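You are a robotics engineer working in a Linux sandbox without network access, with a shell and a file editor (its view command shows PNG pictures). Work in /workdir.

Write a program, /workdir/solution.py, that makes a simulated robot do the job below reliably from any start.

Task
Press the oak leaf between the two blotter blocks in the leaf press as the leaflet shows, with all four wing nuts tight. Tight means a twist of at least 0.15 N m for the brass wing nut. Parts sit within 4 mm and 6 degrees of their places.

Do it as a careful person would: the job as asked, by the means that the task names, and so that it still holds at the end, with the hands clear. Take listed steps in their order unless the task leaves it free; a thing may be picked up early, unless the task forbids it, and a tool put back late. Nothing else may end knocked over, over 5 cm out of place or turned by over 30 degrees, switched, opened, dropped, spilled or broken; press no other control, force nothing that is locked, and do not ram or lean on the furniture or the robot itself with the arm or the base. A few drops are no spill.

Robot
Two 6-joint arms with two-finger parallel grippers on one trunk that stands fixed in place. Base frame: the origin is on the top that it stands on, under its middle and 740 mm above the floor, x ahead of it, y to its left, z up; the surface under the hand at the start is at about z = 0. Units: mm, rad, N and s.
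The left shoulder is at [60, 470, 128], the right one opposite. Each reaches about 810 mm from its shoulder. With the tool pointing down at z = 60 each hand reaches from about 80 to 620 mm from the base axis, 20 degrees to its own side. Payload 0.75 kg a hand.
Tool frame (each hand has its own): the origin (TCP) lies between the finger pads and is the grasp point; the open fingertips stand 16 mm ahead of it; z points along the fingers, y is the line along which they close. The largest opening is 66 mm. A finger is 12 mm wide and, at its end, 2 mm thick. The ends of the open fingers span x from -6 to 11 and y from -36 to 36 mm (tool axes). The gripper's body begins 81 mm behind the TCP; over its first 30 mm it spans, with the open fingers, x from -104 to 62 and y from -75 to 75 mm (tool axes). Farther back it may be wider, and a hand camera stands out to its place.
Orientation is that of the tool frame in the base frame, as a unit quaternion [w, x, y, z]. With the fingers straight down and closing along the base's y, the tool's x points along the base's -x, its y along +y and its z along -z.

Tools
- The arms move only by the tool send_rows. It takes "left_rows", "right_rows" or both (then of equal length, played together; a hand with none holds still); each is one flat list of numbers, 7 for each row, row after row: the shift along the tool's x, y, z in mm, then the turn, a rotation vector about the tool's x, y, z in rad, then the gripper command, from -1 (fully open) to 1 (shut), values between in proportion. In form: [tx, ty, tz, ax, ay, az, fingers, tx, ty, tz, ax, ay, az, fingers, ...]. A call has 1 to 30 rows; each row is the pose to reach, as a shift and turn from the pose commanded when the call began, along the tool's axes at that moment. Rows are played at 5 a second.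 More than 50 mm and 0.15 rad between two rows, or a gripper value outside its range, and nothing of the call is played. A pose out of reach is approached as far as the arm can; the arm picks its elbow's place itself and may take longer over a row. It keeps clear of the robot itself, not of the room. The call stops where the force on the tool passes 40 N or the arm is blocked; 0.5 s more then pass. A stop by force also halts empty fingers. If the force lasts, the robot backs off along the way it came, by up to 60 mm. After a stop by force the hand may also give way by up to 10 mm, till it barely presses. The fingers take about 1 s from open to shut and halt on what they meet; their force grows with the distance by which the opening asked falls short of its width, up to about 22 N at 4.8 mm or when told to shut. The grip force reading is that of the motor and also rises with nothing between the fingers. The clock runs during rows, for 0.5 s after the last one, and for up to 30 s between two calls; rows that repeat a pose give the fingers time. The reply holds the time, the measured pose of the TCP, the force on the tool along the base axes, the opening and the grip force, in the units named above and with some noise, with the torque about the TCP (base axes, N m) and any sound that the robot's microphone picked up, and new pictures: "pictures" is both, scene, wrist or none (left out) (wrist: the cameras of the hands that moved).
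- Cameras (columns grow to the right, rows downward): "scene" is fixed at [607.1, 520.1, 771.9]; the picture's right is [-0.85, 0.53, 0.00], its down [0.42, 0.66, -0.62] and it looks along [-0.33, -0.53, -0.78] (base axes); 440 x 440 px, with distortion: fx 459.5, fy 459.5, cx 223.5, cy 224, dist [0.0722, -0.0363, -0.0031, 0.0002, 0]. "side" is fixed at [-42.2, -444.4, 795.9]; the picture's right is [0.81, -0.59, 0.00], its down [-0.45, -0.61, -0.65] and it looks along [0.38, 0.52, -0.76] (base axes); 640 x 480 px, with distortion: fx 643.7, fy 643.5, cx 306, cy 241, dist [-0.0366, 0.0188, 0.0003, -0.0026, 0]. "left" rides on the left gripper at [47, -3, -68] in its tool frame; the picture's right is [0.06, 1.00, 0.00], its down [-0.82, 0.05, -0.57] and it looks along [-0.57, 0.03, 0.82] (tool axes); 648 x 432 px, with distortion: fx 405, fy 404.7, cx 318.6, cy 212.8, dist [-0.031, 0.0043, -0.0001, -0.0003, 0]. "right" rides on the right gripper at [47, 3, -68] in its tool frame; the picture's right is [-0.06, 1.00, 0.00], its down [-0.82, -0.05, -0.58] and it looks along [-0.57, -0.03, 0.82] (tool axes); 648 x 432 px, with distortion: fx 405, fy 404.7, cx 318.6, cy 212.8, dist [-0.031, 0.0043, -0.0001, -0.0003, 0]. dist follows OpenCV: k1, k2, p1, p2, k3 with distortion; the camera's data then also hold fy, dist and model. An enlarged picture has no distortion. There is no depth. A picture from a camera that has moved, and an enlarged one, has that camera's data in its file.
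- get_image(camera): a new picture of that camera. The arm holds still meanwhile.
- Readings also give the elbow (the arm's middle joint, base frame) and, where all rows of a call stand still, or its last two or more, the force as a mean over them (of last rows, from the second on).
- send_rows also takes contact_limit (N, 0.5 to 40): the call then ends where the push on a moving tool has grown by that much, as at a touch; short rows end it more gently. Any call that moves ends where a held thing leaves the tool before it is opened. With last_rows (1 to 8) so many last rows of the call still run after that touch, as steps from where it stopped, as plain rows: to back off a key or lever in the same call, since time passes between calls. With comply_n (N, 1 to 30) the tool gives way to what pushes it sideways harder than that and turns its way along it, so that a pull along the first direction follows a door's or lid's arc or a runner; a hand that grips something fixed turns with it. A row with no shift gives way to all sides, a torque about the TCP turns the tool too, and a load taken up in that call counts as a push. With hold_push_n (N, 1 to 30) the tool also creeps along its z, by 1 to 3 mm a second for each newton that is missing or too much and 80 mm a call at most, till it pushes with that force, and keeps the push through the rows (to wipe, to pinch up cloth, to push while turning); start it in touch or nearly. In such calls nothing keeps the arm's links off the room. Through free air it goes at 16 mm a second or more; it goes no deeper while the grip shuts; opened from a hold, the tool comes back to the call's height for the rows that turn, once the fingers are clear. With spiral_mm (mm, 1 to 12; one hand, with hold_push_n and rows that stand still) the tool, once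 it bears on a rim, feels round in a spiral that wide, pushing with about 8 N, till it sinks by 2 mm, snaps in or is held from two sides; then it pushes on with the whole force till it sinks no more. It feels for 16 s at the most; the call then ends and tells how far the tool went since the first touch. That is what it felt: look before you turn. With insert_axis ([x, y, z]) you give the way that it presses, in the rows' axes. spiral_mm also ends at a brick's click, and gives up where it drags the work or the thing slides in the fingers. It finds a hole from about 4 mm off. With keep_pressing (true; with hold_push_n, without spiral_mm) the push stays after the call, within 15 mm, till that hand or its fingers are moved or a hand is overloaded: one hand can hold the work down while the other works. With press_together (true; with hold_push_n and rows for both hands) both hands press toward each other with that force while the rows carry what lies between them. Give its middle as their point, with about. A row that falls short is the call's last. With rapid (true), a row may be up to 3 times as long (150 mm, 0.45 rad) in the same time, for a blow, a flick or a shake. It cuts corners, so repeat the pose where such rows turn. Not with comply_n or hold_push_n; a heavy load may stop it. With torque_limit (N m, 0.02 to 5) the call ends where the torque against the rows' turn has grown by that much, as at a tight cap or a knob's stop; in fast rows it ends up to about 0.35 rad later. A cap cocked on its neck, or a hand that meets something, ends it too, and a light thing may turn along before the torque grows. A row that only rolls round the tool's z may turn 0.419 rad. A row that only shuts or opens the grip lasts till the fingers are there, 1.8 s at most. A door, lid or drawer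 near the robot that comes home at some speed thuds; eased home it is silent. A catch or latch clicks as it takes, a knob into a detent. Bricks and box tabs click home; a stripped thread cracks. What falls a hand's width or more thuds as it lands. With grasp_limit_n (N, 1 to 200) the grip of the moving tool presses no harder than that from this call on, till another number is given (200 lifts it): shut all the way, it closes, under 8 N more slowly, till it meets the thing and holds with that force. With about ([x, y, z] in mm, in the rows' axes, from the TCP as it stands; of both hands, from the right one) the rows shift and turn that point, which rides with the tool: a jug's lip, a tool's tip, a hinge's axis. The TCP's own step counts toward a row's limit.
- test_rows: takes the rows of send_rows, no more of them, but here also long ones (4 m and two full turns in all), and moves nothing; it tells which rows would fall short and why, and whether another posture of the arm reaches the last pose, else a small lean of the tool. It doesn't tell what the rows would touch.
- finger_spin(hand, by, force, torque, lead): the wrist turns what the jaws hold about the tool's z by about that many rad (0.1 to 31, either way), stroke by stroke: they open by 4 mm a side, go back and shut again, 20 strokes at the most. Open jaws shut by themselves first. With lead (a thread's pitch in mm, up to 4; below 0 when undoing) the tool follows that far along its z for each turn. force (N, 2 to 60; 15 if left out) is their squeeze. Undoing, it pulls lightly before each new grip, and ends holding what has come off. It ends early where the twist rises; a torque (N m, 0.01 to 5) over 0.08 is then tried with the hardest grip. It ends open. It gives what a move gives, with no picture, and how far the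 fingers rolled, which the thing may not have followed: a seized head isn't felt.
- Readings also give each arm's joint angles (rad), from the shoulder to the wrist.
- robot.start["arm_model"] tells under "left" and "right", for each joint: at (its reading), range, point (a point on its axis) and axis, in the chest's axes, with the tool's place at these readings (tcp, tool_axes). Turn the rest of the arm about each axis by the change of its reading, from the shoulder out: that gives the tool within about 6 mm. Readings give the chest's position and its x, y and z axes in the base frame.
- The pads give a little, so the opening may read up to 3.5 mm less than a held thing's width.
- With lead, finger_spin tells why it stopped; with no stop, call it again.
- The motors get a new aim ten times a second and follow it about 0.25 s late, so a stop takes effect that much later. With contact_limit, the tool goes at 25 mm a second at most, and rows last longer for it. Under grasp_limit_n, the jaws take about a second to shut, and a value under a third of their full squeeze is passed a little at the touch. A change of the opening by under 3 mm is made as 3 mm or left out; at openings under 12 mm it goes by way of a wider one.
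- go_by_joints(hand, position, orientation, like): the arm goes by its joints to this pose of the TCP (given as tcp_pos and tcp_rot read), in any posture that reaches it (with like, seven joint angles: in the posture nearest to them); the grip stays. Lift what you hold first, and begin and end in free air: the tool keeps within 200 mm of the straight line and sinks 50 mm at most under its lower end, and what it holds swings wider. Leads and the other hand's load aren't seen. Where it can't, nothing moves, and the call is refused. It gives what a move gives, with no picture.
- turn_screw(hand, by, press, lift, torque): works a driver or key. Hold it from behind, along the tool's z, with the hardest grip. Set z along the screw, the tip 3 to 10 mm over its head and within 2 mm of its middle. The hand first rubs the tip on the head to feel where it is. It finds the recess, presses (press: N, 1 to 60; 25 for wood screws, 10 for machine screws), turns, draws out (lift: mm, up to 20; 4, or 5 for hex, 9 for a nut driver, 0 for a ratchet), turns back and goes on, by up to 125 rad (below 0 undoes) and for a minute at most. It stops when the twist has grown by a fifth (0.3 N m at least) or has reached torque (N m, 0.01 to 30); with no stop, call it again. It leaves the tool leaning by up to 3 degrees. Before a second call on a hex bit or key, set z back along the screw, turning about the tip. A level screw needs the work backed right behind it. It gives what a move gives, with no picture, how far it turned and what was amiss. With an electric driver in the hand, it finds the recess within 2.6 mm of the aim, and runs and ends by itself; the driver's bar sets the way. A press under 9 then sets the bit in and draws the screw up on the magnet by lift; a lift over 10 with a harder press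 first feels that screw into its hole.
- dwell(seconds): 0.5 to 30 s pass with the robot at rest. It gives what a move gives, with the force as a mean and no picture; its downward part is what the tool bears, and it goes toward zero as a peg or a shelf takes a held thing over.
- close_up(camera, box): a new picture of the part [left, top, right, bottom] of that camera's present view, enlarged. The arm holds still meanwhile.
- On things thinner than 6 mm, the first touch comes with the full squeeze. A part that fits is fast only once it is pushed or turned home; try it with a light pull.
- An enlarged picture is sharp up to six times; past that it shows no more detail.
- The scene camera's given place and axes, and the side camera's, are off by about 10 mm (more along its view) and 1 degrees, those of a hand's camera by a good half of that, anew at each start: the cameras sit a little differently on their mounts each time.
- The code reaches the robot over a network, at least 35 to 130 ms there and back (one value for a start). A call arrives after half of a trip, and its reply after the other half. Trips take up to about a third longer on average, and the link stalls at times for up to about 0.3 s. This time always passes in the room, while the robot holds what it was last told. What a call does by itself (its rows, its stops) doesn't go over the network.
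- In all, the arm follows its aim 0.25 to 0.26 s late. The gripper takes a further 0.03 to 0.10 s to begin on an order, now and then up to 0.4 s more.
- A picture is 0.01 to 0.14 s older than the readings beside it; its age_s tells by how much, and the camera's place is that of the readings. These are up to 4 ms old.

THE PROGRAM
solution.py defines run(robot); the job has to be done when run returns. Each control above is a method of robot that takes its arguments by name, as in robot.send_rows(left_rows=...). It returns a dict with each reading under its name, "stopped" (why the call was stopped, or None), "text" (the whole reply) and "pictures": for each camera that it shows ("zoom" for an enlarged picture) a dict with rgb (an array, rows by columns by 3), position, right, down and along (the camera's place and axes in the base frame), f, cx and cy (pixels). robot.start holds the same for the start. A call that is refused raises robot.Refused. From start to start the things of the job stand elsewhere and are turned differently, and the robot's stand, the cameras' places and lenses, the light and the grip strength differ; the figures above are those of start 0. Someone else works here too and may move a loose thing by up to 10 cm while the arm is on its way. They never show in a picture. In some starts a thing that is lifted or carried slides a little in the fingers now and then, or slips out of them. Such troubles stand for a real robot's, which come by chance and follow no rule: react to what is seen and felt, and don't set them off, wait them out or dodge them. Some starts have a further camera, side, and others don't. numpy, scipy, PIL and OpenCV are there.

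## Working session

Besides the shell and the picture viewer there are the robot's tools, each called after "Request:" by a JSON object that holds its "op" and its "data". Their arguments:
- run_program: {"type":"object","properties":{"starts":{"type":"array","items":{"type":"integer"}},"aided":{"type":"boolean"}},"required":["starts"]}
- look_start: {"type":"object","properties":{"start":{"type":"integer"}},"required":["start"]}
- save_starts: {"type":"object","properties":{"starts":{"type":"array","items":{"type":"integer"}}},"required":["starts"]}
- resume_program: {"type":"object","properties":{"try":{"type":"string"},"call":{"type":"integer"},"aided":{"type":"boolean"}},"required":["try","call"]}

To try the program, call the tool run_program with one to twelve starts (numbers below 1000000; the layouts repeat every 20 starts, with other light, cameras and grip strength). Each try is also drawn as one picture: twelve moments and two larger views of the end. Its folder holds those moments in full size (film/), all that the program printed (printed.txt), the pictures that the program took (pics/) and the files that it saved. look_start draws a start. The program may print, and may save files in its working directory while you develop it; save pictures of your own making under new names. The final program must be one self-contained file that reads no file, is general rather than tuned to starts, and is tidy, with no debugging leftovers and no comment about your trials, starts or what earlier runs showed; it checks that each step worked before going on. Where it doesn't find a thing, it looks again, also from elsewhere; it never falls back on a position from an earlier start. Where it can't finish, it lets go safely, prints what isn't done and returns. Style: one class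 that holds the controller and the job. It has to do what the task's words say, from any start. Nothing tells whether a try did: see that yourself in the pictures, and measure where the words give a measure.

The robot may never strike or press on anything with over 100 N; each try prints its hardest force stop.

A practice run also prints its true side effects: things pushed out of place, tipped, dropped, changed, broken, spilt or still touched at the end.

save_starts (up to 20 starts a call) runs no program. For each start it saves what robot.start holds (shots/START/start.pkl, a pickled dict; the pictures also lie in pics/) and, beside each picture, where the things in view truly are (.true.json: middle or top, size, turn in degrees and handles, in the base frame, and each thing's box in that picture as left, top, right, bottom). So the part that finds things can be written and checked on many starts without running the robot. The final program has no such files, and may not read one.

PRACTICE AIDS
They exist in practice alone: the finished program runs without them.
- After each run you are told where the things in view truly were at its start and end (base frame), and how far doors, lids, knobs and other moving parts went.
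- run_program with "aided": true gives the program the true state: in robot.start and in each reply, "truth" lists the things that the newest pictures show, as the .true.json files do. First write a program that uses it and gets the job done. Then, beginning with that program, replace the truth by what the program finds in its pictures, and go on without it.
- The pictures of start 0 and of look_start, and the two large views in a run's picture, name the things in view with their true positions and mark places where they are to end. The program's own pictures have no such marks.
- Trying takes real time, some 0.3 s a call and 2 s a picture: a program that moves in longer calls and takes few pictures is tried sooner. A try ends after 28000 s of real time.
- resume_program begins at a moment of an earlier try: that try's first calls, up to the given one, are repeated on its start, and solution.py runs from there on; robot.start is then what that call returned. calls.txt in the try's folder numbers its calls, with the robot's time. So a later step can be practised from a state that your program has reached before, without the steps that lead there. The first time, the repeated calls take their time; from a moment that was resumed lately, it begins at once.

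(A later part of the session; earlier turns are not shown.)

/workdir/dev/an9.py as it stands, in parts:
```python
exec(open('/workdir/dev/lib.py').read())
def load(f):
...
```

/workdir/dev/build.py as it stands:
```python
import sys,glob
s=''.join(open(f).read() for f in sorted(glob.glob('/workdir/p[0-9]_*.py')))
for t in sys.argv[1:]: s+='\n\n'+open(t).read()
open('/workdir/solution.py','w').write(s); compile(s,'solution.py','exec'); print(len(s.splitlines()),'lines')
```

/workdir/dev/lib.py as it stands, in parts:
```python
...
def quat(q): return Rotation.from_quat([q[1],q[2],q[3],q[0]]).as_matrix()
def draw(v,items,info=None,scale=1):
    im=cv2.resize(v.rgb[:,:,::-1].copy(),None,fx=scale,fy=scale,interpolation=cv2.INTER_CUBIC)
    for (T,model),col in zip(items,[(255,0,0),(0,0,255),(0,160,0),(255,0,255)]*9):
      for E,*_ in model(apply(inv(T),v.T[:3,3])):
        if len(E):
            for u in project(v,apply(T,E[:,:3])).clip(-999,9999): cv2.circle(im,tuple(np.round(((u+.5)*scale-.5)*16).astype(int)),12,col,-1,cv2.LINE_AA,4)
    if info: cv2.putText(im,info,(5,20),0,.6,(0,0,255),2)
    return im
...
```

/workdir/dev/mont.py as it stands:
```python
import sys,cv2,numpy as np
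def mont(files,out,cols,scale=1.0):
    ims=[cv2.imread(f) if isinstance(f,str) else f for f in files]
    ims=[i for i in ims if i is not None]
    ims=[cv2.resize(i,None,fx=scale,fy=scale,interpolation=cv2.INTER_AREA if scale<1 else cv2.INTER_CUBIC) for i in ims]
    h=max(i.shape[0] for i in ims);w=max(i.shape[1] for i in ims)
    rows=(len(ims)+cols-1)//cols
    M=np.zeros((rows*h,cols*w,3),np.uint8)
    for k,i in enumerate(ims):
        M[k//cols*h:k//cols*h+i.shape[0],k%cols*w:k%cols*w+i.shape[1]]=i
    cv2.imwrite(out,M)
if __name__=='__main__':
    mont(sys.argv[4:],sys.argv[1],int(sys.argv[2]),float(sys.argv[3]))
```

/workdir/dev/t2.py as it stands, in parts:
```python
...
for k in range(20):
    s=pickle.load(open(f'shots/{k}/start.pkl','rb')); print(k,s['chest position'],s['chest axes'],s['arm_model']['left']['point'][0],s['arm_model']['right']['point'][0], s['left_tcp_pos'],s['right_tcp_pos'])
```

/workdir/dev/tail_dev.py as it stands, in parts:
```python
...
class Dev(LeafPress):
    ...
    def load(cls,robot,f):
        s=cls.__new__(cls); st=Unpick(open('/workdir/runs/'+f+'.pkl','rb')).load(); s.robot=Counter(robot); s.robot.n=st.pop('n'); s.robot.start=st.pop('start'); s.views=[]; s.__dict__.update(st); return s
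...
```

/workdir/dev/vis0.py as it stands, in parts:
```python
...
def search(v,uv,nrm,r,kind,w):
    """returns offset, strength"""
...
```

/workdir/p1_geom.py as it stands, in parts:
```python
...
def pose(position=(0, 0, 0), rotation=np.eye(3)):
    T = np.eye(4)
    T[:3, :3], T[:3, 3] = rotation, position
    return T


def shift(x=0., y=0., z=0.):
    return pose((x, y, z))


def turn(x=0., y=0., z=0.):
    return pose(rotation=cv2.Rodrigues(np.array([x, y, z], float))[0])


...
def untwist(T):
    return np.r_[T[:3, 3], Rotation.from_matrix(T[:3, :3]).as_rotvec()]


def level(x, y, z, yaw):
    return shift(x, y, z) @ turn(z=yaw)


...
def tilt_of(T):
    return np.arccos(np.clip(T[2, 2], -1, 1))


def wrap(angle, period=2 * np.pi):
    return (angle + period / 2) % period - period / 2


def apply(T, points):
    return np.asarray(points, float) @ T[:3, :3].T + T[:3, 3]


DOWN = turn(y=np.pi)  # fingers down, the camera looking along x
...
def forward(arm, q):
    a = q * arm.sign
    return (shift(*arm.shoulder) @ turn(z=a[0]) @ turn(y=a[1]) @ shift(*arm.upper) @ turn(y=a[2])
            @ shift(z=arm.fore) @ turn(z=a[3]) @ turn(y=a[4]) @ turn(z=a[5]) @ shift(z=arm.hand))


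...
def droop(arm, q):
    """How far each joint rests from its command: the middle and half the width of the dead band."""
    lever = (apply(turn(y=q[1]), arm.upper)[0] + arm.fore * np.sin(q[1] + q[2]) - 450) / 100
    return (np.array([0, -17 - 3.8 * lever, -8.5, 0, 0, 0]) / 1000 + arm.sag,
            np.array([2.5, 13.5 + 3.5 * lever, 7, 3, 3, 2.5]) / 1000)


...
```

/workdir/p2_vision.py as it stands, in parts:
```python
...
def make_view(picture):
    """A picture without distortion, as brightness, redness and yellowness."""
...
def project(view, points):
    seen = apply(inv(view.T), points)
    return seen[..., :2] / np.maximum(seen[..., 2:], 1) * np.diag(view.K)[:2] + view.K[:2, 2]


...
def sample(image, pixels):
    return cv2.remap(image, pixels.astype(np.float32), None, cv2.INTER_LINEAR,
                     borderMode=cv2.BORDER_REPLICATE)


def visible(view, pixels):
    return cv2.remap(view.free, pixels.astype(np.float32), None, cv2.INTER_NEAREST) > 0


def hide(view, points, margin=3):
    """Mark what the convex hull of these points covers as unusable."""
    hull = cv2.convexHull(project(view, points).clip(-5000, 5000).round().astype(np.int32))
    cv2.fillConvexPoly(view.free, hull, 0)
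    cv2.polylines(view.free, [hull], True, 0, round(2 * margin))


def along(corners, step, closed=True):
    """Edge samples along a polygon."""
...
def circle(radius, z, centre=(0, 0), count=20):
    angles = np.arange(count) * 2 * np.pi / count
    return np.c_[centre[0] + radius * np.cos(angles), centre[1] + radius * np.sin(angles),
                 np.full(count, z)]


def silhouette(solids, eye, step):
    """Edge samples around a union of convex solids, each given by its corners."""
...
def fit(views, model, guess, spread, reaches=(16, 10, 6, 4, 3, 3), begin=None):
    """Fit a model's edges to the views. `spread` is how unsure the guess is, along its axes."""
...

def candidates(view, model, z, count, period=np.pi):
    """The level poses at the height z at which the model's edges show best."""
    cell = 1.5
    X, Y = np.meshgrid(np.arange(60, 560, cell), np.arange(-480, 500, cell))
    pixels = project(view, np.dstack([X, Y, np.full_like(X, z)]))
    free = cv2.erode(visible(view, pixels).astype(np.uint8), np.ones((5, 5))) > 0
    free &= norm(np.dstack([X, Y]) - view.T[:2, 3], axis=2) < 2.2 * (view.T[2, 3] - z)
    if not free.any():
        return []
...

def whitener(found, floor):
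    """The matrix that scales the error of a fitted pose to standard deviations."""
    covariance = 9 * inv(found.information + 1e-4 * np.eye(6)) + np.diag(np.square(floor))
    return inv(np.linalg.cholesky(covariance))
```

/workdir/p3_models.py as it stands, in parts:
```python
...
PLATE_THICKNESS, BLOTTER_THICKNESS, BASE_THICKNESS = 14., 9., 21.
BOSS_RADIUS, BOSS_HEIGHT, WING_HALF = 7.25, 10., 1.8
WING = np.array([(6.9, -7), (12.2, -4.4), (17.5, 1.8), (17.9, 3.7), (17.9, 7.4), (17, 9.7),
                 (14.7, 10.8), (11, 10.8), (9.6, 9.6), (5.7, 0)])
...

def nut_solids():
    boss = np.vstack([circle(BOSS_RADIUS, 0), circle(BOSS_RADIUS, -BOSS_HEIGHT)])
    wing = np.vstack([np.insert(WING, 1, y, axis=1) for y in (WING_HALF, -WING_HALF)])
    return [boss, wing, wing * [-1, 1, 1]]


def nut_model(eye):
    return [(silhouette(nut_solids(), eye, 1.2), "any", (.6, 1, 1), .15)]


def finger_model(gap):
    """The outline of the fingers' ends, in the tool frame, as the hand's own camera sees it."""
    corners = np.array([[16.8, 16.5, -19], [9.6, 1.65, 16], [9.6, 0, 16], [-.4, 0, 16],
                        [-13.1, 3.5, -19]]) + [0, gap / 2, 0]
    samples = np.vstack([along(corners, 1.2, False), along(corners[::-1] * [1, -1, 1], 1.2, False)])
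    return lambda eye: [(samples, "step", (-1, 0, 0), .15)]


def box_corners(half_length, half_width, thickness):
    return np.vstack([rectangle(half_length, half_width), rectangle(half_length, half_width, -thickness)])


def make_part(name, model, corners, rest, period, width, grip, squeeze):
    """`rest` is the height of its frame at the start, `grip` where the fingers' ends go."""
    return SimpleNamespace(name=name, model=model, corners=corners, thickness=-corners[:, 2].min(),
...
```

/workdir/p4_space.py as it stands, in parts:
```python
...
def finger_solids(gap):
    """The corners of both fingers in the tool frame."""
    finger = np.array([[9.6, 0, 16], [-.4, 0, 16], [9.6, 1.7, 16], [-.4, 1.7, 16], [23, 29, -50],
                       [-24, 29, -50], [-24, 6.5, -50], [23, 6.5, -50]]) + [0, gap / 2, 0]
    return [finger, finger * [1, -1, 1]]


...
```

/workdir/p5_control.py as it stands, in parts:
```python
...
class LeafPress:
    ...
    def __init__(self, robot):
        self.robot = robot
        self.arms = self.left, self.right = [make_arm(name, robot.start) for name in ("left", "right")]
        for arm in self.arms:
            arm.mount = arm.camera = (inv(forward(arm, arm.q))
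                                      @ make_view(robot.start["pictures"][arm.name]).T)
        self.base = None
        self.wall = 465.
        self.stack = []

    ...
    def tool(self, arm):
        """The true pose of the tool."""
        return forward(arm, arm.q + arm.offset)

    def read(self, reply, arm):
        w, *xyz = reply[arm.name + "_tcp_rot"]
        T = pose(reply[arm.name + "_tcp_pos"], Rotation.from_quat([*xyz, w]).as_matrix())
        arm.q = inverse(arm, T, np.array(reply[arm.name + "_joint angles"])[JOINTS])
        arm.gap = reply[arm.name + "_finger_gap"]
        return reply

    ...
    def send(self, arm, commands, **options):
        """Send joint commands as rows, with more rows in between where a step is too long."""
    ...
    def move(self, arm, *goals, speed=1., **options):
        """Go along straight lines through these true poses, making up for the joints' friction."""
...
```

```bash
cd /workdir/runs/018_start7; python3 - <<'E'
import re,numpy as np
np.set_printoptions(precision=1,suppress=True,linewidth=200)
t=open('texts.txt').read(); last=None
from scipy.spatial.transform import Rotation as R
for b in t.split('## ')[1:]:
    L=b.splitlines()
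    if 'send_rows' not in L[0]: continue
    a='left' if 'left_tcp_pos' in b and int(L[0].split()[0])>112 else 'right'
    g=lambda k:(re.search(k+r': (.*)',b) or [0,'0'])[1]
    p=np.array(eval(g(a+'_tcp_pos'))); q=np.array(eval(g(a+'_joint angles')))
    if last is not None and (int(L[0].split()[0])<75 or a=='left'): print(L[0][:44].ljust(44),g('time'),p-last[0],((q-last[1])*1000)[[0,1,3,4,5,6]].round(),g(a+'_force'),g(a+'_finger_gap'))
    last=p,q
E
```

```text
33 send_rows {} [2]                          94.5 [-0.5  0.1 -0.9] [ 0.  2.  0.  0. -2.  0.] [-1.9, -1.2, 2.8] 46.1
34 send_rows {} [3]                          95.7 [  2.1   1.5 -16.4] [  0.  32.  12.   0. -43.   0.] [0.6, 0.5, 4.1] 46.1
35 send_rows {} [3]                          97.0 [ 0.   0.  -9.3] [  0.  12.  12.   0. -26.   0.] [1.0, 1.7, 4.5] 46.1
36 send_rows {'grasp_limit_n': 12} [2]       98.8 [-0.5 -0.4 -2.2] [ 0.  3.  5.  0. -7.  0.] [-1.5, -1.4, 1.2] 35.5
38 send_rows {} [2]                          100.3 [-0.7 -0.5 -0.9] [ 0.  0.  4.  0. -2.  0.] [4.3, 3.1, 1.9] 45.4
39 send_rows {} [2]                          101.3 [2.5 1.4 9.5] [  0. -10. -19.   0.  24.  -3.] [2.0, 0.3, -6.5] 45.4
40 send_rows {} [3]                          102.6 [-1.3 -0.4 -9.2] [  0.  12.  13.   0. -24.   0.] [1.1, 0.3, 3.9] 45.4
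41 send_rows {} [4]                          104.0 [ 0.8 -0.7  0.1] [-2.  0.  0. -3. -2.  3.] [4.9, 3.6, 0.0] 45.4
42 send_rows {'grasp_limit_n': 12} [2]       105.8 [-0.1  0.   0. ] [ 0.  0.  2.  0.  0. -2.] [3.7, 3.3, -0.8] 35.5
44 send_rows {} [2]                          107.7 [0.1 0.  0. ] [ 0.  0. -2.  0.  0.  0.] [-2.8, -2.8, -0.6] 45.4
45 send_rows {} [2]                          108.7 [-0.4  1.5  6.3] [  0. -11.  -7.   8.  14.  -5.] [2.9, 1.7, -7.4] 45.4
46 send_rows {} [3]                          110.0 [-0.1 -2.4 -9.4] [ -2.  11.  20.  -7. -30.   0.] [0.1, 0.4, 3.6] 45.4
47 send_rows {} [4]                          111.4 [-0.2  0.8 -0.5] [ 0.  0.  0.  4. -1.  2.] [-0.4, -0.1, -1.8] 45.4
48 send_rows {'grasp_limit_n': 12} [2]       113.3 [0.1 0.1 0.3] [0. 0. 0. 0. 0. 0.] [-0.1, 0.6, 0.0] 35.5
50 send_rows {} [2]                          114.7 [0.1 0.1 0.1] [0. 0. 0. 0. 0. 0.] [0.7, -0.6, -0.8] 45.4
51 send_rows {} [2]                          115.8 [1.2 0.5 5.9] [  0.  -4. -18.   0.  22.  -2.] [1.7, 0.5, -7.0] 45.4
52 send_rows {} [3]                          117.0 [-1.2 -0.5 -7.9] [  0.   9.  16.   0. -22.   0.] [1.0, 0.5, 4.5] 45.4
53 send_rows {'grasp_limit_n': 12} [2]       118.8 [-0.6 -0.7 -1.1] [ 0.  2.  3.  0. -4.  0.] [-2.6, -2.1, 5.1] 35.5
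55 send_rows {} [2]                          120.7 [0.1 0.  0. ] [0. 0. 0. 0. 2. 0.] [-3.9, -2.8, -0.2] 45.4
56 send_rows {} [2]                          121.7 [1.7 1.3 6. ] [  0.  -7. -14.   0.  16.   0.] [1.1, -0.1, -7.0] 45.4
57 send_rows {} [3]                          123.0 [-1.2 -0.8 -8.3] [  0.  10.  16.   0. -25.   0.] [1.3, 1.9, 4.7] 45.4
58 send_rows {'grasp_limit_n': 12} [2]       125.0 [-0.4 -0.1 -1.4] [0. 4. 0. 0. 0. 0.] [-1.9, -0.9, 2.6] 33.3
60 send_rows {} [2]                          126.7 [-0.1 -0.1 -0.3] [0. 0. 0. 0. 0. 0.] [-0.8, -1.2, 2.0] 45.4
61 send_rows {} [2]                          127.7 [1.5 0.9 7.6] [  0.  -9. -12.   0.  18.   0.] [0.5, 0.9, -6.4] 45.4
62 send_rows {} [2]                          128.8 [-0.8 -0.3 -8.3] [  0.  11.  10.   0. -23.   0.] [1.0, -0.1, 4.6] 45.4
63 send_rows {'grasp_limit_n': 12} [2]       130.8 [-0.7 -0.1 -0.7] [2. 1. 2. 2. 0. 2.] [-2.1, -1.2, 3.5] 33.1
65 send_rows {} [2]                          132.8 [ 0.3 -1.2  0.4] [-2.  0.  0. -2.  3. -2.] [-1.7, -1.8, 0.9] 46.1
66 send_rows {} [3]                          134.0 [ 0.5  0.3 20.1] [  0. -34. -21.   0.  51.   0.] [3.2, 0.6, -6.6] 46.1
67 send_rows {} [3]                          135.3 [-1.9 -0.3 -9. ] [  2.  10.  18.   0. -28.   4.] [1.7, 1.4, 5.2] 46.1
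68 send_rows {} [4]                          136.7 [ 0.1  1.3 -0.5] [ 0.  0.  1.  5. -7. -4.] [1.6, 2.2, -0.1] 46.1
69 send_rows {'grasp_limit_n': 12} [2]       138.6 [ 0.  -0.1  0.1] [ 0. -2.  2.  0.  0.  0.] [3.9, 2.7, 0.8] 35.5
71 send_rows {} [2]                          140.5 [0.  0.1 0.1] [ 0.  0. -2.  0.  0.  0.] [-3.3, -1.6, -0.5] 45.4
72 send_rows {} [2]                          141.5 [-1.5  0.1  9. ] [  5. -15.  -8.  -7.  28.   9.] [2.2, 0.1, -6.3] 45.4
73 send_rows {} [2]                          142.6 [-1.  -0.4 -7.9] [  0.  10.  14.   0. -23.   2.] [0.7, 1.3, 5.4] 45.4
74 send_rows {'grasp_limit_n': 12} [2]       144.4 [-0.1 -0.1 -0.9] [0. 2. 0. 0. 0. 0.] [-1.9, -1.6, 3.7] 35.5
113 send_rows {} [4]                         198.4 [  35.4  548.2 -167. ] [  196.   534.    -2.    61.  -545. -1466.] [-2.3, 1.6, 0.4] 66.1
115 send_rows {'grasp_limit_n': 3} [2]       200.7 [ 0.2 -0.1  0.3] [ 0.  0. -1.  0.  2. -3.] [-4.3, 3.9, 0.6] 51.7
117 send_rows {} [2]                         203.2 [ 0.1 -0.1  0. ] [ 0.  0.  0.  0. -2.  0.] [1.2, -0.9, 1.6] 65.5
119 send_rows {} [3]                         204.7 [ 0.6 -3.7 34.6] [  5. -54. -60.   0. 114.  17.] [-0.4, 0.0, -6.9] 65.5
121 send_rows {} [2]                         206.0 [  0.2  -0.2 -24.3] [  0.  42.  37.   0. -80.   0.] [1.1, -2.1, 5.4] 65.5
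122 send_rows {} [3]                         207.3 [  0.2   0.7 -10.4] [  2.  17.  14.  -7. -35.  -2.] [1.8, -0.9, 4.7] 65.5
124 send_rows {'grasp_limit_n': 3} [2]       210.1 [-0.5  0.1 -1. ] [ 1.  2.  3.  0. -2.  0.] [-0.1, 1.5, 5.7] 51.7
126 send_rows {} [2]                         212.0 [0. 0. 0.] [0. 0. 0. 0. 0. 0.] [2.8, -2.3, 0.7] 65.7
128 send_rows {} [3]                         213.5 [ 0.2  2.6 31.9] [ -7. -65. -36.   1.  98.   0.] [1.0, 0.0, -7.2] 65.7
130 send_rows {} [2]                         214.8 [  0.3  -0.4 -24.1] [  0.  46.  33.   0. -77.   2.] [1.0, -2.2, 5.5] 65.7
131 send_rows {} [3]                         216.1 [  0.5   0.3 -10.5] [  0.  19.  12.   0. -35.   0.] [1.1, -2.1, 4.4] 65.7
132 send_rows {} [4]                         217.5 [-1.2  1.5  0.7] [-1.  0. -2.  0. 12.  7.] [-4.0, 4.2, -2.9] 65.7
134 send_rows {'grasp_limit_n': 3} [2]       220.3 [ 0.7  0.  -0.1] [ 0.  0.  0. -3.  0. -3.] [-1.2, 0.9, 0.4] 51.7
136 send_rows {} [2]                         221.8 [ 0.2 -0.2  0.1] [ 0.  0. -1.  0.  0.  0.] [-0.8, 1.6, -0.4] 65.7
138 send_rows {} [3]                         223.3 [ 0.1  3.4 37.4] [ -7. -79. -37.   2. 110.  -9.] [0.1, -0.3, -7.3] 65.7
140 send_rows {} [2]                         224.6 [  0.5  -0.5 -23.4] [  0.  44.  31.   0. -75.  -4.] [0.4, -2.5, 4.7] 65.7
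141 send_rows {} [3]                         225.8 [  0.6  -0.3 -10. ] [  0.  21.  11.   0. -31.   0.] [1.5, -2.4, 4.8] 65.7
142 send_rows {} [4]                         227.3 [-0.9  1.6  0.4] [-2.  0.  0. -2. 10.  9.] [-3.0, 4.6, -2.8] 65.7
144 send_rows {'grasp_limit_n': 3} [2]       229.6 [ 0.8 -1.2  1. ] [  0.   0.  -7.   2.   4. -10.] [-1.5, 2.0, 0.8] 51.1
146 send_rows {} [2]                         231.1 [0.1 0.  0.1] [ 0.  0.  0.  0.  0. -2.] [-1.1, 1.5, -0.7] 65.2
148 send_rows {} [3]                         232.6 [ 0.8 -9.4 32.2] [ 16. -42. -66.   1. 101.  37.] [0.8, 0.4, -7.1] 65.2
150 send_rows {} [2]                         233.9 [ -0.3   0.2 -24. ] [  0.  40.  36.   0. -79.  -2.] [1.3, -1.4, 5.1] 65.2
151 send_rows {} [3]                         235.2 [ 0.3 -0.2 -9.5] [  0.  19.  11.   0. -31.  -2.] [0.5, -1.6, 4.7] 65.2
153 send_rows {'grasp_limit_n': 3} [2]       237.9 [-0.2  1.  -2.8] [-6.  7.  1.  7. -2. -5.] [-1.3, 1.3, 2.8] 51.7
155 send_rows {} [2]                         239.4 [ 0.   0.1 -0.1] [0. 0. 0. 0. 0. 0.] [-0.9, 0.5, 2.1] 65.5
157 send_rows {} [3]                         241.0 [ 0.6 18.  36.8] [ -36. -105.    4.    0.   98.  -32.] [7.8, -7.6, -2.7] 65.5
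159 send_rows {} [2]                         242.3 [  0.4   0.  -24.5] [  0.  46.  33.   0. -79.  -5.] [1.1, -2.4, 5.2] 65.5
160 send_rows {} [3]                         243.6 [  0.4   0.5 -10.2] [  0.  19.  16.  -7. -36.  16.] [3.0, -0.5, 5.3] 65.5
161 send_rows {} [4]                         245.0 [-1.7  0.4  0.4] [ 1.  0. -2.  4. 10. -5.] [-0.2, 1.4, -0.9] 65.5
163 send_rows {'grasp_limit_n': 3} [2]       247.5 [ 0.7 -0.1  0.3] [ 0. -2. -2. -2. -2.  1.] [2.7, -1.0, -0.1] 47.5
165 send_rows {} [2]                         249.0 [-0.2  0.3  0.2] [ 0.  0.  0.  0.  4. -1.] [-3.6, 3.7, -2.5] 65.5
167 send_rows {} [3]                         250.5 [ 1.  10.7 34.1] [-27. -87. -14.   5.  92. -33.] [0.3, -0.8, -7.5] 65.5
169 send_rows {} [2]                         251.8 [ -0.1   1.  -23.9] [ -2.  44.  35.  -1. -73.  -4.] [1.2, -1.2, 4.3] 65.5
170 send_rows {} [3]                         253.2 [  1.    0.4 -10.3] [  0.  21.  14.  -6. -40.  12.] [2.1, -2.7, 5.7] 65.5
171 send_rows {} [4]                         254.6 [-1.9  0.5 -0.1] [ 0.  0.  0.  6.  9. -7.] [-1.2, 0.7, -0.9] 65.5
173 send_rows {'grasp_limit_n': 3} [2]       258.1 [ 0.5 -0.2  0.3] [ 0.  0. -2. -2.  0.  0.] [-1.4, 0.3, -0.1] 42.5
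175 send_rows {} [2]                         259.8 [ 0.  -0.3  0.2] [ 0.  0.  0.  2.  0. -1.] [3.0, -1.7, -0.7] 65.5
```

```bash
cd /workdir; cat > dev/tail_a.py <<'E'
def trim(self,arm,goal,var):
    wrist = np.array([0, 0, 0, 1, 1, 1]); log=[]
    for attempt in range(5):
        error = untwist(inv(self.tool(arm)) @ goal)[[0, 1, 5]]; log.append(norm(error*[1,1,60]))
        if log[-1] < .45 and attempt: break
        here = inv(forward(arm, arm.q))
        J = np.transpose([untwist(here @ forward(arm, arm.q + d)) for d in np.eye(6)[3:] * 1e-4])
        step = np.r_[0, 0, 0, np.linalg.solve(J[[0, 1, 5]] / 1e-4, error)]
        command = arm.command + .8 * step if attempt else arm.q + droop(arm, arm.q)[0] + step
        if var==0: self.send(arm, [command + w * wrist for w in (.014, -.01, .006, 0)]); self.send(arm,[arm.command])
        if var==1: self.send(arm, [command + w * wrist for w in (.014, -.012, 0, 0,0)])
        if var==2: self.send(arm, [command + (step if attempt else 0)*.2]*4)
        if var==3: self.send(arm, [command + (step if attempt else 0)*.2]); self.send(arm,[arm.command]*2)
    a=untwist(inv(self.tool(arm)) @ goal); self.send(arm,[arm.command]*3); b=untwist(inv(self.tool(arm)) @ goal)
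    print(var,np.array(log),'end',a[:3],'after',b[:3],round(b[5]*1e3,1)); return norm(b[[0,1,5]]*[1,1,60]),len(log)
def run(robot):
    J=Dev.load(robot,'013_start7/cal'); arm=J.right; rng=np.random.default_rng(1); res={k:[] for k in range(4)}
    for k in range(9):
        G=level(rng.uniform(230,380),rng.uniform(-200,-30),110,rng.uniform(-1,1))@DOWN
        for var in range(4):
            J.move(arm,shift(z=25)@G); J.move(arm,G,speed=.3); res[var].append(trim(J,arm,G,var))
    for k in res: print(k,np.array(res[k]).T)
E
python3 dev/build.py dev/tail_dev.py dev/tail_a.py
```

```text
825 lines
```

Request:
{"op": "resume_program", "data": {"try": "013_start7", "call": 31}}

```text
start 7: the program ran to its end; ended at 395 s after 228 calls; force stops 0; side effects: none; picture: runs/019_start7/film.png
truly, at the start (base frame, mm): leaf press base middle [262.0, -49.0, 40.0], turned 174.0 degrees; blotter block middle [216.0, 228.0, 26.0], turned -92.0 degrees; blotter block middle [396.0, 223.0, 26.0], turned -92.0 degrees; orange oak leaf middle [306.0, 231.0, 22.0], turned -92.0 degrees; press top plate middle [221.0, -247.0, 43.0], turned -92.0 degrees; brass wing nut middle [313.0, -204.0, 16.0], turned -17.0 degrees; brass wing nut middle [398.0, -212.0, 20.0], turned -92.0 degrees; brass wing nut middle [325.0, -290.0, 20.0], turned -92.0 degrees; brass wing nut middle [392.0, -304.0, 16.0], turned 84.0 degrees; press parts board middle [304.0, -10.0, 11.0], turned -92.0 degrees; leaf press leaflet middle [571.0, -54.0, 133.0], turned -90.0 degrees
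truly, at the end (base frame, mm): leaf press base middle [262.0, -49.0, 40.0], turned 174.0 degrees; blotter block middle [216.0, 228.0, 26.0], turned -92.0 degrees; blotter block middle [396.0, 223.0, 26.0], turned -92.0 degrees; orange oak leaf middle [306.0, 231.0, 22.0], turned -92.0 degrees; press top plate middle [221.0, -247.0, 43.0], turned -92.0 degrees; brass wing nut middle [313.0, -204.0, 16.0], turned -17.0 degrees; brass wing nut middle [398.0, -212.0, 20.0], turned -92.0 degrees; brass wing nut middle [325.0, -290.0, 20.0], turned -92.0 degrees; brass wing nut middle [392.0, -304.0, 16.0], turned 84.0 degrees; press parts board middle [304.0, -10.0, 11.0], turned -92.0 degrees; leaf press leaflet middle [571.0, -54.0, 133.0], turned -90.0 degrees; striped runner middle [341.0, 479.0, 15.0], its own corners [[341.0, 455.0, 1.0], [194.0, 528.0, 25.0], [211.0, 397.0, 1.0], [498.0, 447.0, 1.0]], 25% lying open
nd [-0.13  0.1  -1.08] after [-0.01  0.08 -1.06] -0.0
0 [0.4 0.4] end [-0.32  0.23 -0.48] after [-0.32  0.23 -0.28] 0.0
1 [0.57 0.71 0.39] end [-0.14 -0.34 -0.94] after [-0.14 -0.23 -0.92] -2.3
2 [0.6  0.42] end [ 0.17  0.29 -0.68] after [ 0.18  0.2  -0.68] 4.0
3 [0.5  0.17] end [ 0.    0.17 -0.76] after [ 0.    0.17 -0.66] -0.1
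0 [0.84 0.37] end [-0.21  0.28 -2.33] after [-0.21  0.18 -2.13] 1.8
1 [0.97 1.04 0.9  1.19 0.56] end [ 0.15 -0.3   0.79] after [ 0.15 -0.3   0.79] 4.0
2 [1.27 0.7  0.71 1.39 0.43] end [ 0.41  0.13 -0.42] after [ 0.4   0.23 -0.42] -0.1
3 [0.35 0.32] end [ 0.09  0.3  -0.62] after [ 0.1   0.2  -0.52] -0.2
0 [0.36 0.7  0.54 0.51 0.46] end [-0.38  0.03 -0.52] after [-0.38  0.03 -0.52] 2.1
1 [0.52 0.91 1.04 0.71 0.48] end [-0.11  0.17 -1.32] after [-0.11  0.15 -1.21] 3.8
2 [0.33 0.33] end [ 0.23  0.22 -1.14] after [ 0.22  0.23 -1.15] -1.8
3 [0.44 0.24] end [-0.13  0.14 -0.85] after [-0.14  0.14 -0.75] 2.2
0 [0.57 0.88 0.68 0.23] end [-0.05  0.19  0.39] after [0.22 0.03 0.59] -1.8
1 [0.62 0.4 ] end [ 0.08 -0.11 -1.63] after [ 0.08 -0.11 -1.53] 6.2
2 [0.31 0.21] end [-0.08  0.19  0.16] after [-0.1   0.09  0.16] 0.5
3 [0.6  0.26] end [-0.21  0.02 -0.34] after [-0.13 -0.1  -0.14] 2.5
0 [0.38 0.23] end [-0.14  0.15 -0.38] after [-0.    0.11 -0.28] -1.7
1 [0.76 0.67 0.39] end [ 0.08  0.38 -0.09] after [0.08 0.37 0.01] 0.9
2 [0.97 0.35] end [-0.22 -0.26 -0.64] after [-0.22 -0.26 -0.64] 0.7
3 [0.5 0.6 0.3] end [ 0.27 -0.09  0.06] after [ 0.27 -0.09  0.06] -1.8
0 [0.39 0.84 0.66 0.32] end [ 0.3  -0.01 -0.66] after [ 0.22  0.05 -0.66] -1.5
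1 [0.8  0.98 0.69 0.52 0.31] end [-0.18 -0.03 -0.24] after [-0.1  -0.08 -0.13] -4.3
2 [0.45 0.39] end [-0.13 -0.31 -0.65] after [-0.13 -0.31 -0.65] 3.0
3 [0.49 0.49 0.43] end [-0.21  0.34 -1.26] after [-0.21  0.34 -1.26] 2.8
0 [0.47 0.77 0.64 1.16 0.77] end [-0.23  0.53 -0.92] after [-0.03  0.46 -0.83] 1.5
1 [0.83 1.25 1.06 1.23 1.35] end [-0.23 -0.36 -1.69] after [-0.33 -0.37 -1.69] -0.7
2 [0.18 0.18] end [-0.07 -0.04 -2.01] after [-0.07 -0.04 -1.91] -2.7
3 [0.57 0.44] end [ 0.18  0.39 -2.12] after [ 0.18  0.39 -2.02] 1.3
0 [[0.33 0.21 0.4  0.3  0.4  0.25 0.15 0.24 0.47]
 [5.   2.   2.   2.   5.   4.   2.   4.   5.  ]]
1 [[0.3  0.16 0.31 0.41 0.3  0.4  0.39 0.28 0.5 ]
 [5.   5.   3.   5.   5.   2.   3.   5.   5.  ]]
2 [[0.22 0.39 0.36 0.46 0.34 0.14 0.35 0.39 0.18]
 [3.   5.   2.   5.   2.   2.   2.   2.   2.  ]]
3 [[0.28 0.08 0.17 0.23 0.24 0.22 0.3  0.43 0.43]
 [2.   2.   2.   2.   2.   2.   3.   3.   2.  ]]
```

```bash
cd /workdir; python3 - <<'E'
s=open('p2_vision.py').read()
a=s.index('def candidates('); b=s.index('def whitener(')
s=s[:a]+'''def from_above(view, z, xs, ys):
    """The view's tones on a level grid at the height z, and where they are usable."""
    X, Y = np.meshgrid(xs, ys)
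    points = np.dstack([X, Y, np.full_like(X, z)])
    pixels = project(view, points)
    free = cv2.erode(visible(view, pixels).astype(np.uint8), np.ones((5, 5))) > 0
    free &= norm(points[..., :2] - view.T[:2, 3], axis=2) < 2.2 * (view.T[2, 3] - z)
    pixel_size = norm(points.mean((0, 1)) - view.T[:3, 3]) / view.K[0, 0]
    tones = cv2.GaussianBlur(view.tones, (0, 0), max(.4 * (xs[1] - xs[0]) / pixel_size, .3))
    return cv2.GaussianBlur(sample(tones, pixels), (0, 0), .7), free


def edge_maps(tones, free, kind, mix, strength, slack):
    """How well an edge shows within `slack` cells of every cell, for 24 directions."""
    dy, dx = np.gradient(tones * np.float32(mix), axis=(0, 1))
    maps = []
    for angle in np.arange(24, dtype=np.float32) * np.float32(np.pi / 12):
        c, s = np.cos(angle), np.sin(angle)
        rise, cross = c * dx + s * dy, c * dy - s * dx
        if kind == "line":
            gy, gx = np.gradient(rise.sum(2))
            score = 6 * (c * gx + s * gy) - 4 * abs(c * gy - s * gx)
        elif kind == "step":
            score = 2 * (rise.sum(2) - abs(cross.sum(2)))
        else:
            score = 2 * (norm(rise, axis=2) - norm(cross, axis=2))
        score = cv2.dilate(np.clip(score / strength, 0, 1) * free, np.ones((2 * slack + 1,) * 2))
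        maps.append(cv2.GaussianBlur(np.where(free, score, .3).astype(np.float32), (0, 0), slack))
    return np.array(maps)


def vote(maps, samples, cell, margin):
    """How well level edge samples show when they are shifted to each cell within the margin."""
    places = (samples[:, :2] / cell).round().astype(int).clip(-margin, margin) + margin
    bins = (np.arctan2(samples[:, 3], -samples[:, 4]) * 12 / np.pi).round().astype(int) % 24
    rows, columns = np.array(maps.shape[1:]) - 2 * margin
    return sum(maps[k, j:j + rows, i:i + columns] for (i, j), k in zip(places, bins))


def candidates(view, model, z, count, period=np.pi):
    """The level poses at the height z at which a flat model's edges show best."""
    xs, ys, margin = np.arange(40, 580, 1.5), np.arange(-480, 500, 1.5), 45
    tones, free = from_above(view, z, xs, ys)
    if not free.any():
        return []
    xs, ys, crop = xs[free.any(0)], ys[free.any(1)], np.ix_(free.any(1), free.any(0))
    yaws, votes = np.arange(0, period, np.pi / 36), 0
    for samples, *look in model(np.array([0, 0, 1e4])):
        samples = samples[abs(samples[:, 2]) < 10].reshape(-1, 3)
        if len(samples):
            maps = np.pad(edge_maps(tones[crop], free[crop], *look, 2)[:, ::2, ::2],
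                          [(0, 0), (margin, margin), (margin, margin)], constant_values=.3)
            votes += np.array([vote(maps, apply(turn(z=yaw), samples).reshape(-1, 6), 3, margin)
                               for yaw in yaws])
    best = []
    for _ in range(count):
        k, j, i = np.unravel_index(votes.argmax(), votes.shape)
        best.append(level(xs[2 * i], ys[2 * j], z, yaws[k]))
        votes[abs(wrap(yaws - yaws[k], period)) < .3, max(j - 6, 0):j + 7, max(i - 6, 0):i + 7] = 0
    return best


def spots(view, z):
    """The places at the height z where something small and coloured shows, the clearest first."""
    xs, ys = np.arange(40, 580, 1.5), np.arange(-480, 500, 1.5)
    tones, free = from_above(view, z, xs, ys)
    dy, dx = np.gradient(tones * np.float32([.3, .5, 1]), axis=(0, 1))
    weight = free / ((dx**2 + dy**2).sum(2) + .05**2)
    xx, yy, xy = (cv2.GaussianBlur((a * b).sum(2) * weight, (0, 0), 6)
                  for a, b in ((dx, dx), (dy, dy), (dx, dy)))
    score = xx + yy - np.hypot(xx - yy, 2 * xy)
    j, i = np.nonzero((score == cv2.dilate(score, np.ones((21, 21)))) & (score > .08))
    return [np.array([xs[i[k]], ys[j[k]], z]) for k in np.argsort(-score[j, i])]


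def solid_candidates(view, model, point, poses, reach, count):
    """Those of the poses, moved sideways by up to `reach`, at which a small model shows best."""
    cell, margin = .6, 60
    steps = cell * np.arange(-round(reach / cell) - margin, round(reach / cell) + margin + 1)
    eye = view.T[:3, 3]
    tones, free = from_above(view, point[2], point[0] + steps, point[1] + steps)
    maps, best = edge_maps(tones, free, *model(eye)[0][1:], 1), []
    for T in poses:
        samples = model(apply(inv(T), eye))[0][0]
        rays = apply(T, [samples[:, :3], samples[:, :3] + samples[:, 3:]]) - eye
        here, ahead = eye - point + rays * (point[2] - eye[2]) / rays[..., 2:]
        votes = vote(maps, np.c_[here, ahead - here], cell, margin) / len(samples)
        j, i = np.unravel_index(votes.argmax(), votes.shape)
        best.append((votes.max(), shift(steps[margin + i], steps[margin + j]) @ T))
    return sorted(best, key=lambda pair: -pair[0])[:count]


'''+s[b:]
open('p2_vision.py','w').write(s)
s=open('p3_models.py').read()
s=s.replace('''def nut_solids():
    boss = np.vstack([circle(BOSS_RADIUS, 0), circle(BOSS_RADIUS, -BOSS_HEIGHT)])
    wing = np.vstack([np.insert(WING, 1, y, axis=1) for y in (WING_HALF, -WING_HALF)])
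    return [boss, wing, wing * [-1, 1, 1]]


def nut_model(eye):
    return [(silhouette(nut_solids(), eye, 1.2), "any", (.6, 1, 1), .15)]
''','''def nut_solids():
    boss = np.vstack([circle(BOSS_RADIUS, 0), circle(BOSS_RADIUS, -BOSS_HEIGHT)])
    wing = np.vstack([np.insert(WING, 1, y, axis=1) for y in (WING_HALF, -WING_HALF)])
    return [boss, wing, wing * [-1, 1, 1]]


NUT = nut_solids()


def nut_model(eye):
    edges, rise = [silhouette(NUT, eye, 1.2)], eye[2] / norm(eye)
    if rise > .6 or rise < -.4:
        edges.append(along(circle(BORE_RADIUS, 0 if rise > 0 else -BOSS_HEIGHT), 1.2))
    return [(np.vstack(edges), "any", (.6, 1, 1), .15)]


def nut_poses(x, y, floor):
    """The ways in which a nut can stand or lie around this point."""
    poses = [level(x, y, floor + BOSS_HEIGHT, yaw) for yaw in np.arange(18) * np.pi / 18]
    for pitch, height in ((90, 7.3), (110, 6.8)):
        poses += [level(x, y, floor + height, yaw) @ turn(x=np.radians(pitch))
                  for yaw in np.arange(30) * np.pi / 15]
    return poses
''').replace("BOSS_RADIUS, BOSS_HEIGHT, WING_HALF = 7.25, 10., 1.8","BOSS_RADIUS, BOSS_HEIGHT, BORE_RADIUS, WING_HALF = 7.25, 10., 3.4, 1.8")
open('p3_models.py','w').write(s)
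E
cat > /tmp/a.py <<'E'
exec(open('/workdir/dev/lib.py').read())
import time
ims=[]
for i in range(20):
    st=pickle.load(open(f'/workdir/shots/{i}/start.pkl','rb')); v=make_view(st['pictures']['right'])
    tool=pose(st['right_tcp_pos'],quat(st['right_tcp_rot']))
    for f in finger_solids(66): hide(v,apply(tool,f),25)
    foot=[t for t in json.load(open(f'/workdir/shots/{i}/pics/000_scene.true.json'))['things'] if 'leaflet' in t['name']][0]['centre'][0]-96
    t=time.time(); S=[p for p in spots(v,17) if p[0]<foot+10][:7]; t1=time.time()-t
    items=[]; txt=[]
    for p in S:
        C=solid_candidates(v,nut_model,p,nut_poses(*p[:2],9),10,3)
        f=max((fit([v],nut_model,T,[2,2,2,.15,.15,.15],(4,3,3)) for sc,T in C),key=lambda f:f.share)
        items.append((f.T,nut_model)); txt.append((project(v,p),'%.2f/%.2f/%d'%(C[0][0],f.share,np.degrees(tilt_of(f.T)))))
    print(i,round(t1,2),round(time.time()-t,1),[x[1] for x in txt])
    im=draw(v,items)
    for u,x in txt: cv2.putText(im,x,(int(u[0])-50,int(u[1])+35),0,.45,(0,0,0),1,cv2.LINE_AA)
    ims.append(im[:260,80:600])
mont(ims,'/tmp/m.jpg',4,.95)
E
python3 /tmp/a.py
```

```text
0 0.18 2.1 ['0.91/1.00/2', '0.77/0.99/2', '0.91/0.97/3', '0.94/0.99/2', '0.41/0.45/6', '0.26/0.28/84']
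1 0.16 1.8 ['0.89/0.94/1', '0.87/0.87/2', '0.91/0.97/1', '0.88/0.90/4', '0.34/0.34/113', '0.42/0.36/4', '0.34/0.23/104']
2 0.1 2.1 ['0.83/0.99/90', '0.84/0.96/92', '0.84/0.97/0', '0.88/0.99/1', '0.38/0.41/96', '0.29/0.29/88', '0.38/0.36/112']
3 0.09 1.9 ['0.91/0.92/93', '0.90/0.99/0', '0.88/0.94/2', '0.90/0.99/0', '0.49/0.39/5', '0.36/0.38/5', '0.42/0.43/4']
4 0.09 0.8 ['0.92/0.88/0', '0.93/0.95/3', '0.36/0.34/106']
5 0.09 1.7 ['0.80/0.91/92', '0.91/0.98/4', '0.92/0.96/7', '0.95/0.98/4', '0.45/0.48/1', '0.41/0.44/5', '0.43/0.38/109']
6 0.09 1.2 ['0.85/0.70/88', '0.60/0.81/112', '0.23/0.27/85', '0.39/0.83/8']
7 0.1 2.0 ['0.89/0.99/92', '0.82/0.97/3', '0.72/0.97/99', '0.90/0.98/4', '0.50/0.44/8', '0.40/0.41/7', '0.44/0.31/5']
8 0.11 1.5 ['0.86/0.95/88', '0.91/0.99/3', '0.39/0.36/105', '0.42/0.42/6', '0.35/0.25/114']
9 0.1 1.4 ['0.71/0.92/83', '0.84/0.78/3', '0.85/0.87/4', '0.87/0.94/4', '0.30/0.38/90']
10 0.12 1.2 ['0.92/0.95/4', '0.93/0.95/0', '0.39/0.42/9', '0.47/0.36/109']
11 0.15 1.6 ['0.91/0.84/1', '0.90/0.90/3', '0.85/0.96/90', '0.43/0.35/89', '0.69/0.92/5']
12 0.1 1.8 ['0.84/0.91/2', '0.86/0.77/4', '0.82/0.88/4', '0.90/0.95/99', '0.50/0.51/120', '0.31/0.25/111', '0.36/0.35/12']
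13 0.09 2.4 ['0.79/0.88/96', '0.82/0.92/5', '0.84/0.91/3', '0.86/0.92/1', '0.40/0.39/116', '0.43/0.40/10', '0.39/0.43/7']
14 0.17 1.6 ['0.89/0.92/91', '0.85/0.72/92', '0.88/0.93/2', '0.92/0.88/3', '0.39/0.43/2']
15 0.1 1.4 ['0.94/0.88/91', '0.89/0.96/1', '0.95/0.97/1', '0.37/0.38/109', '0.27/0.34/85']
16 0.1 1.9 ['0.83/0.85/4', '0.88/0.70/9', '0.61/0.83/3', '0.71/0.92/96', '0.35/0.43/5', '0.36/0.41/6', '0.22/0.24/86']
17 0.1 1.9 ['0.88/0.96/1', '0.86/0.95/2', '0.82/0.94/2', '0.82/0.96/2', '0.57/0.61/111', '0.33/0.28/110', '0.30/0.31/123']
18 0.09 0.9 ['0.92/1.00/1', '0.90/0.99/1', '0.40/0.39/95']
19 0.14 2.5 ['0.90/0.95/4', '0.90/0.72/1', '0.69/0.94/85', '0.38/0.36/112', '0.41/0.37/108', '0.34/0.50/6']
```

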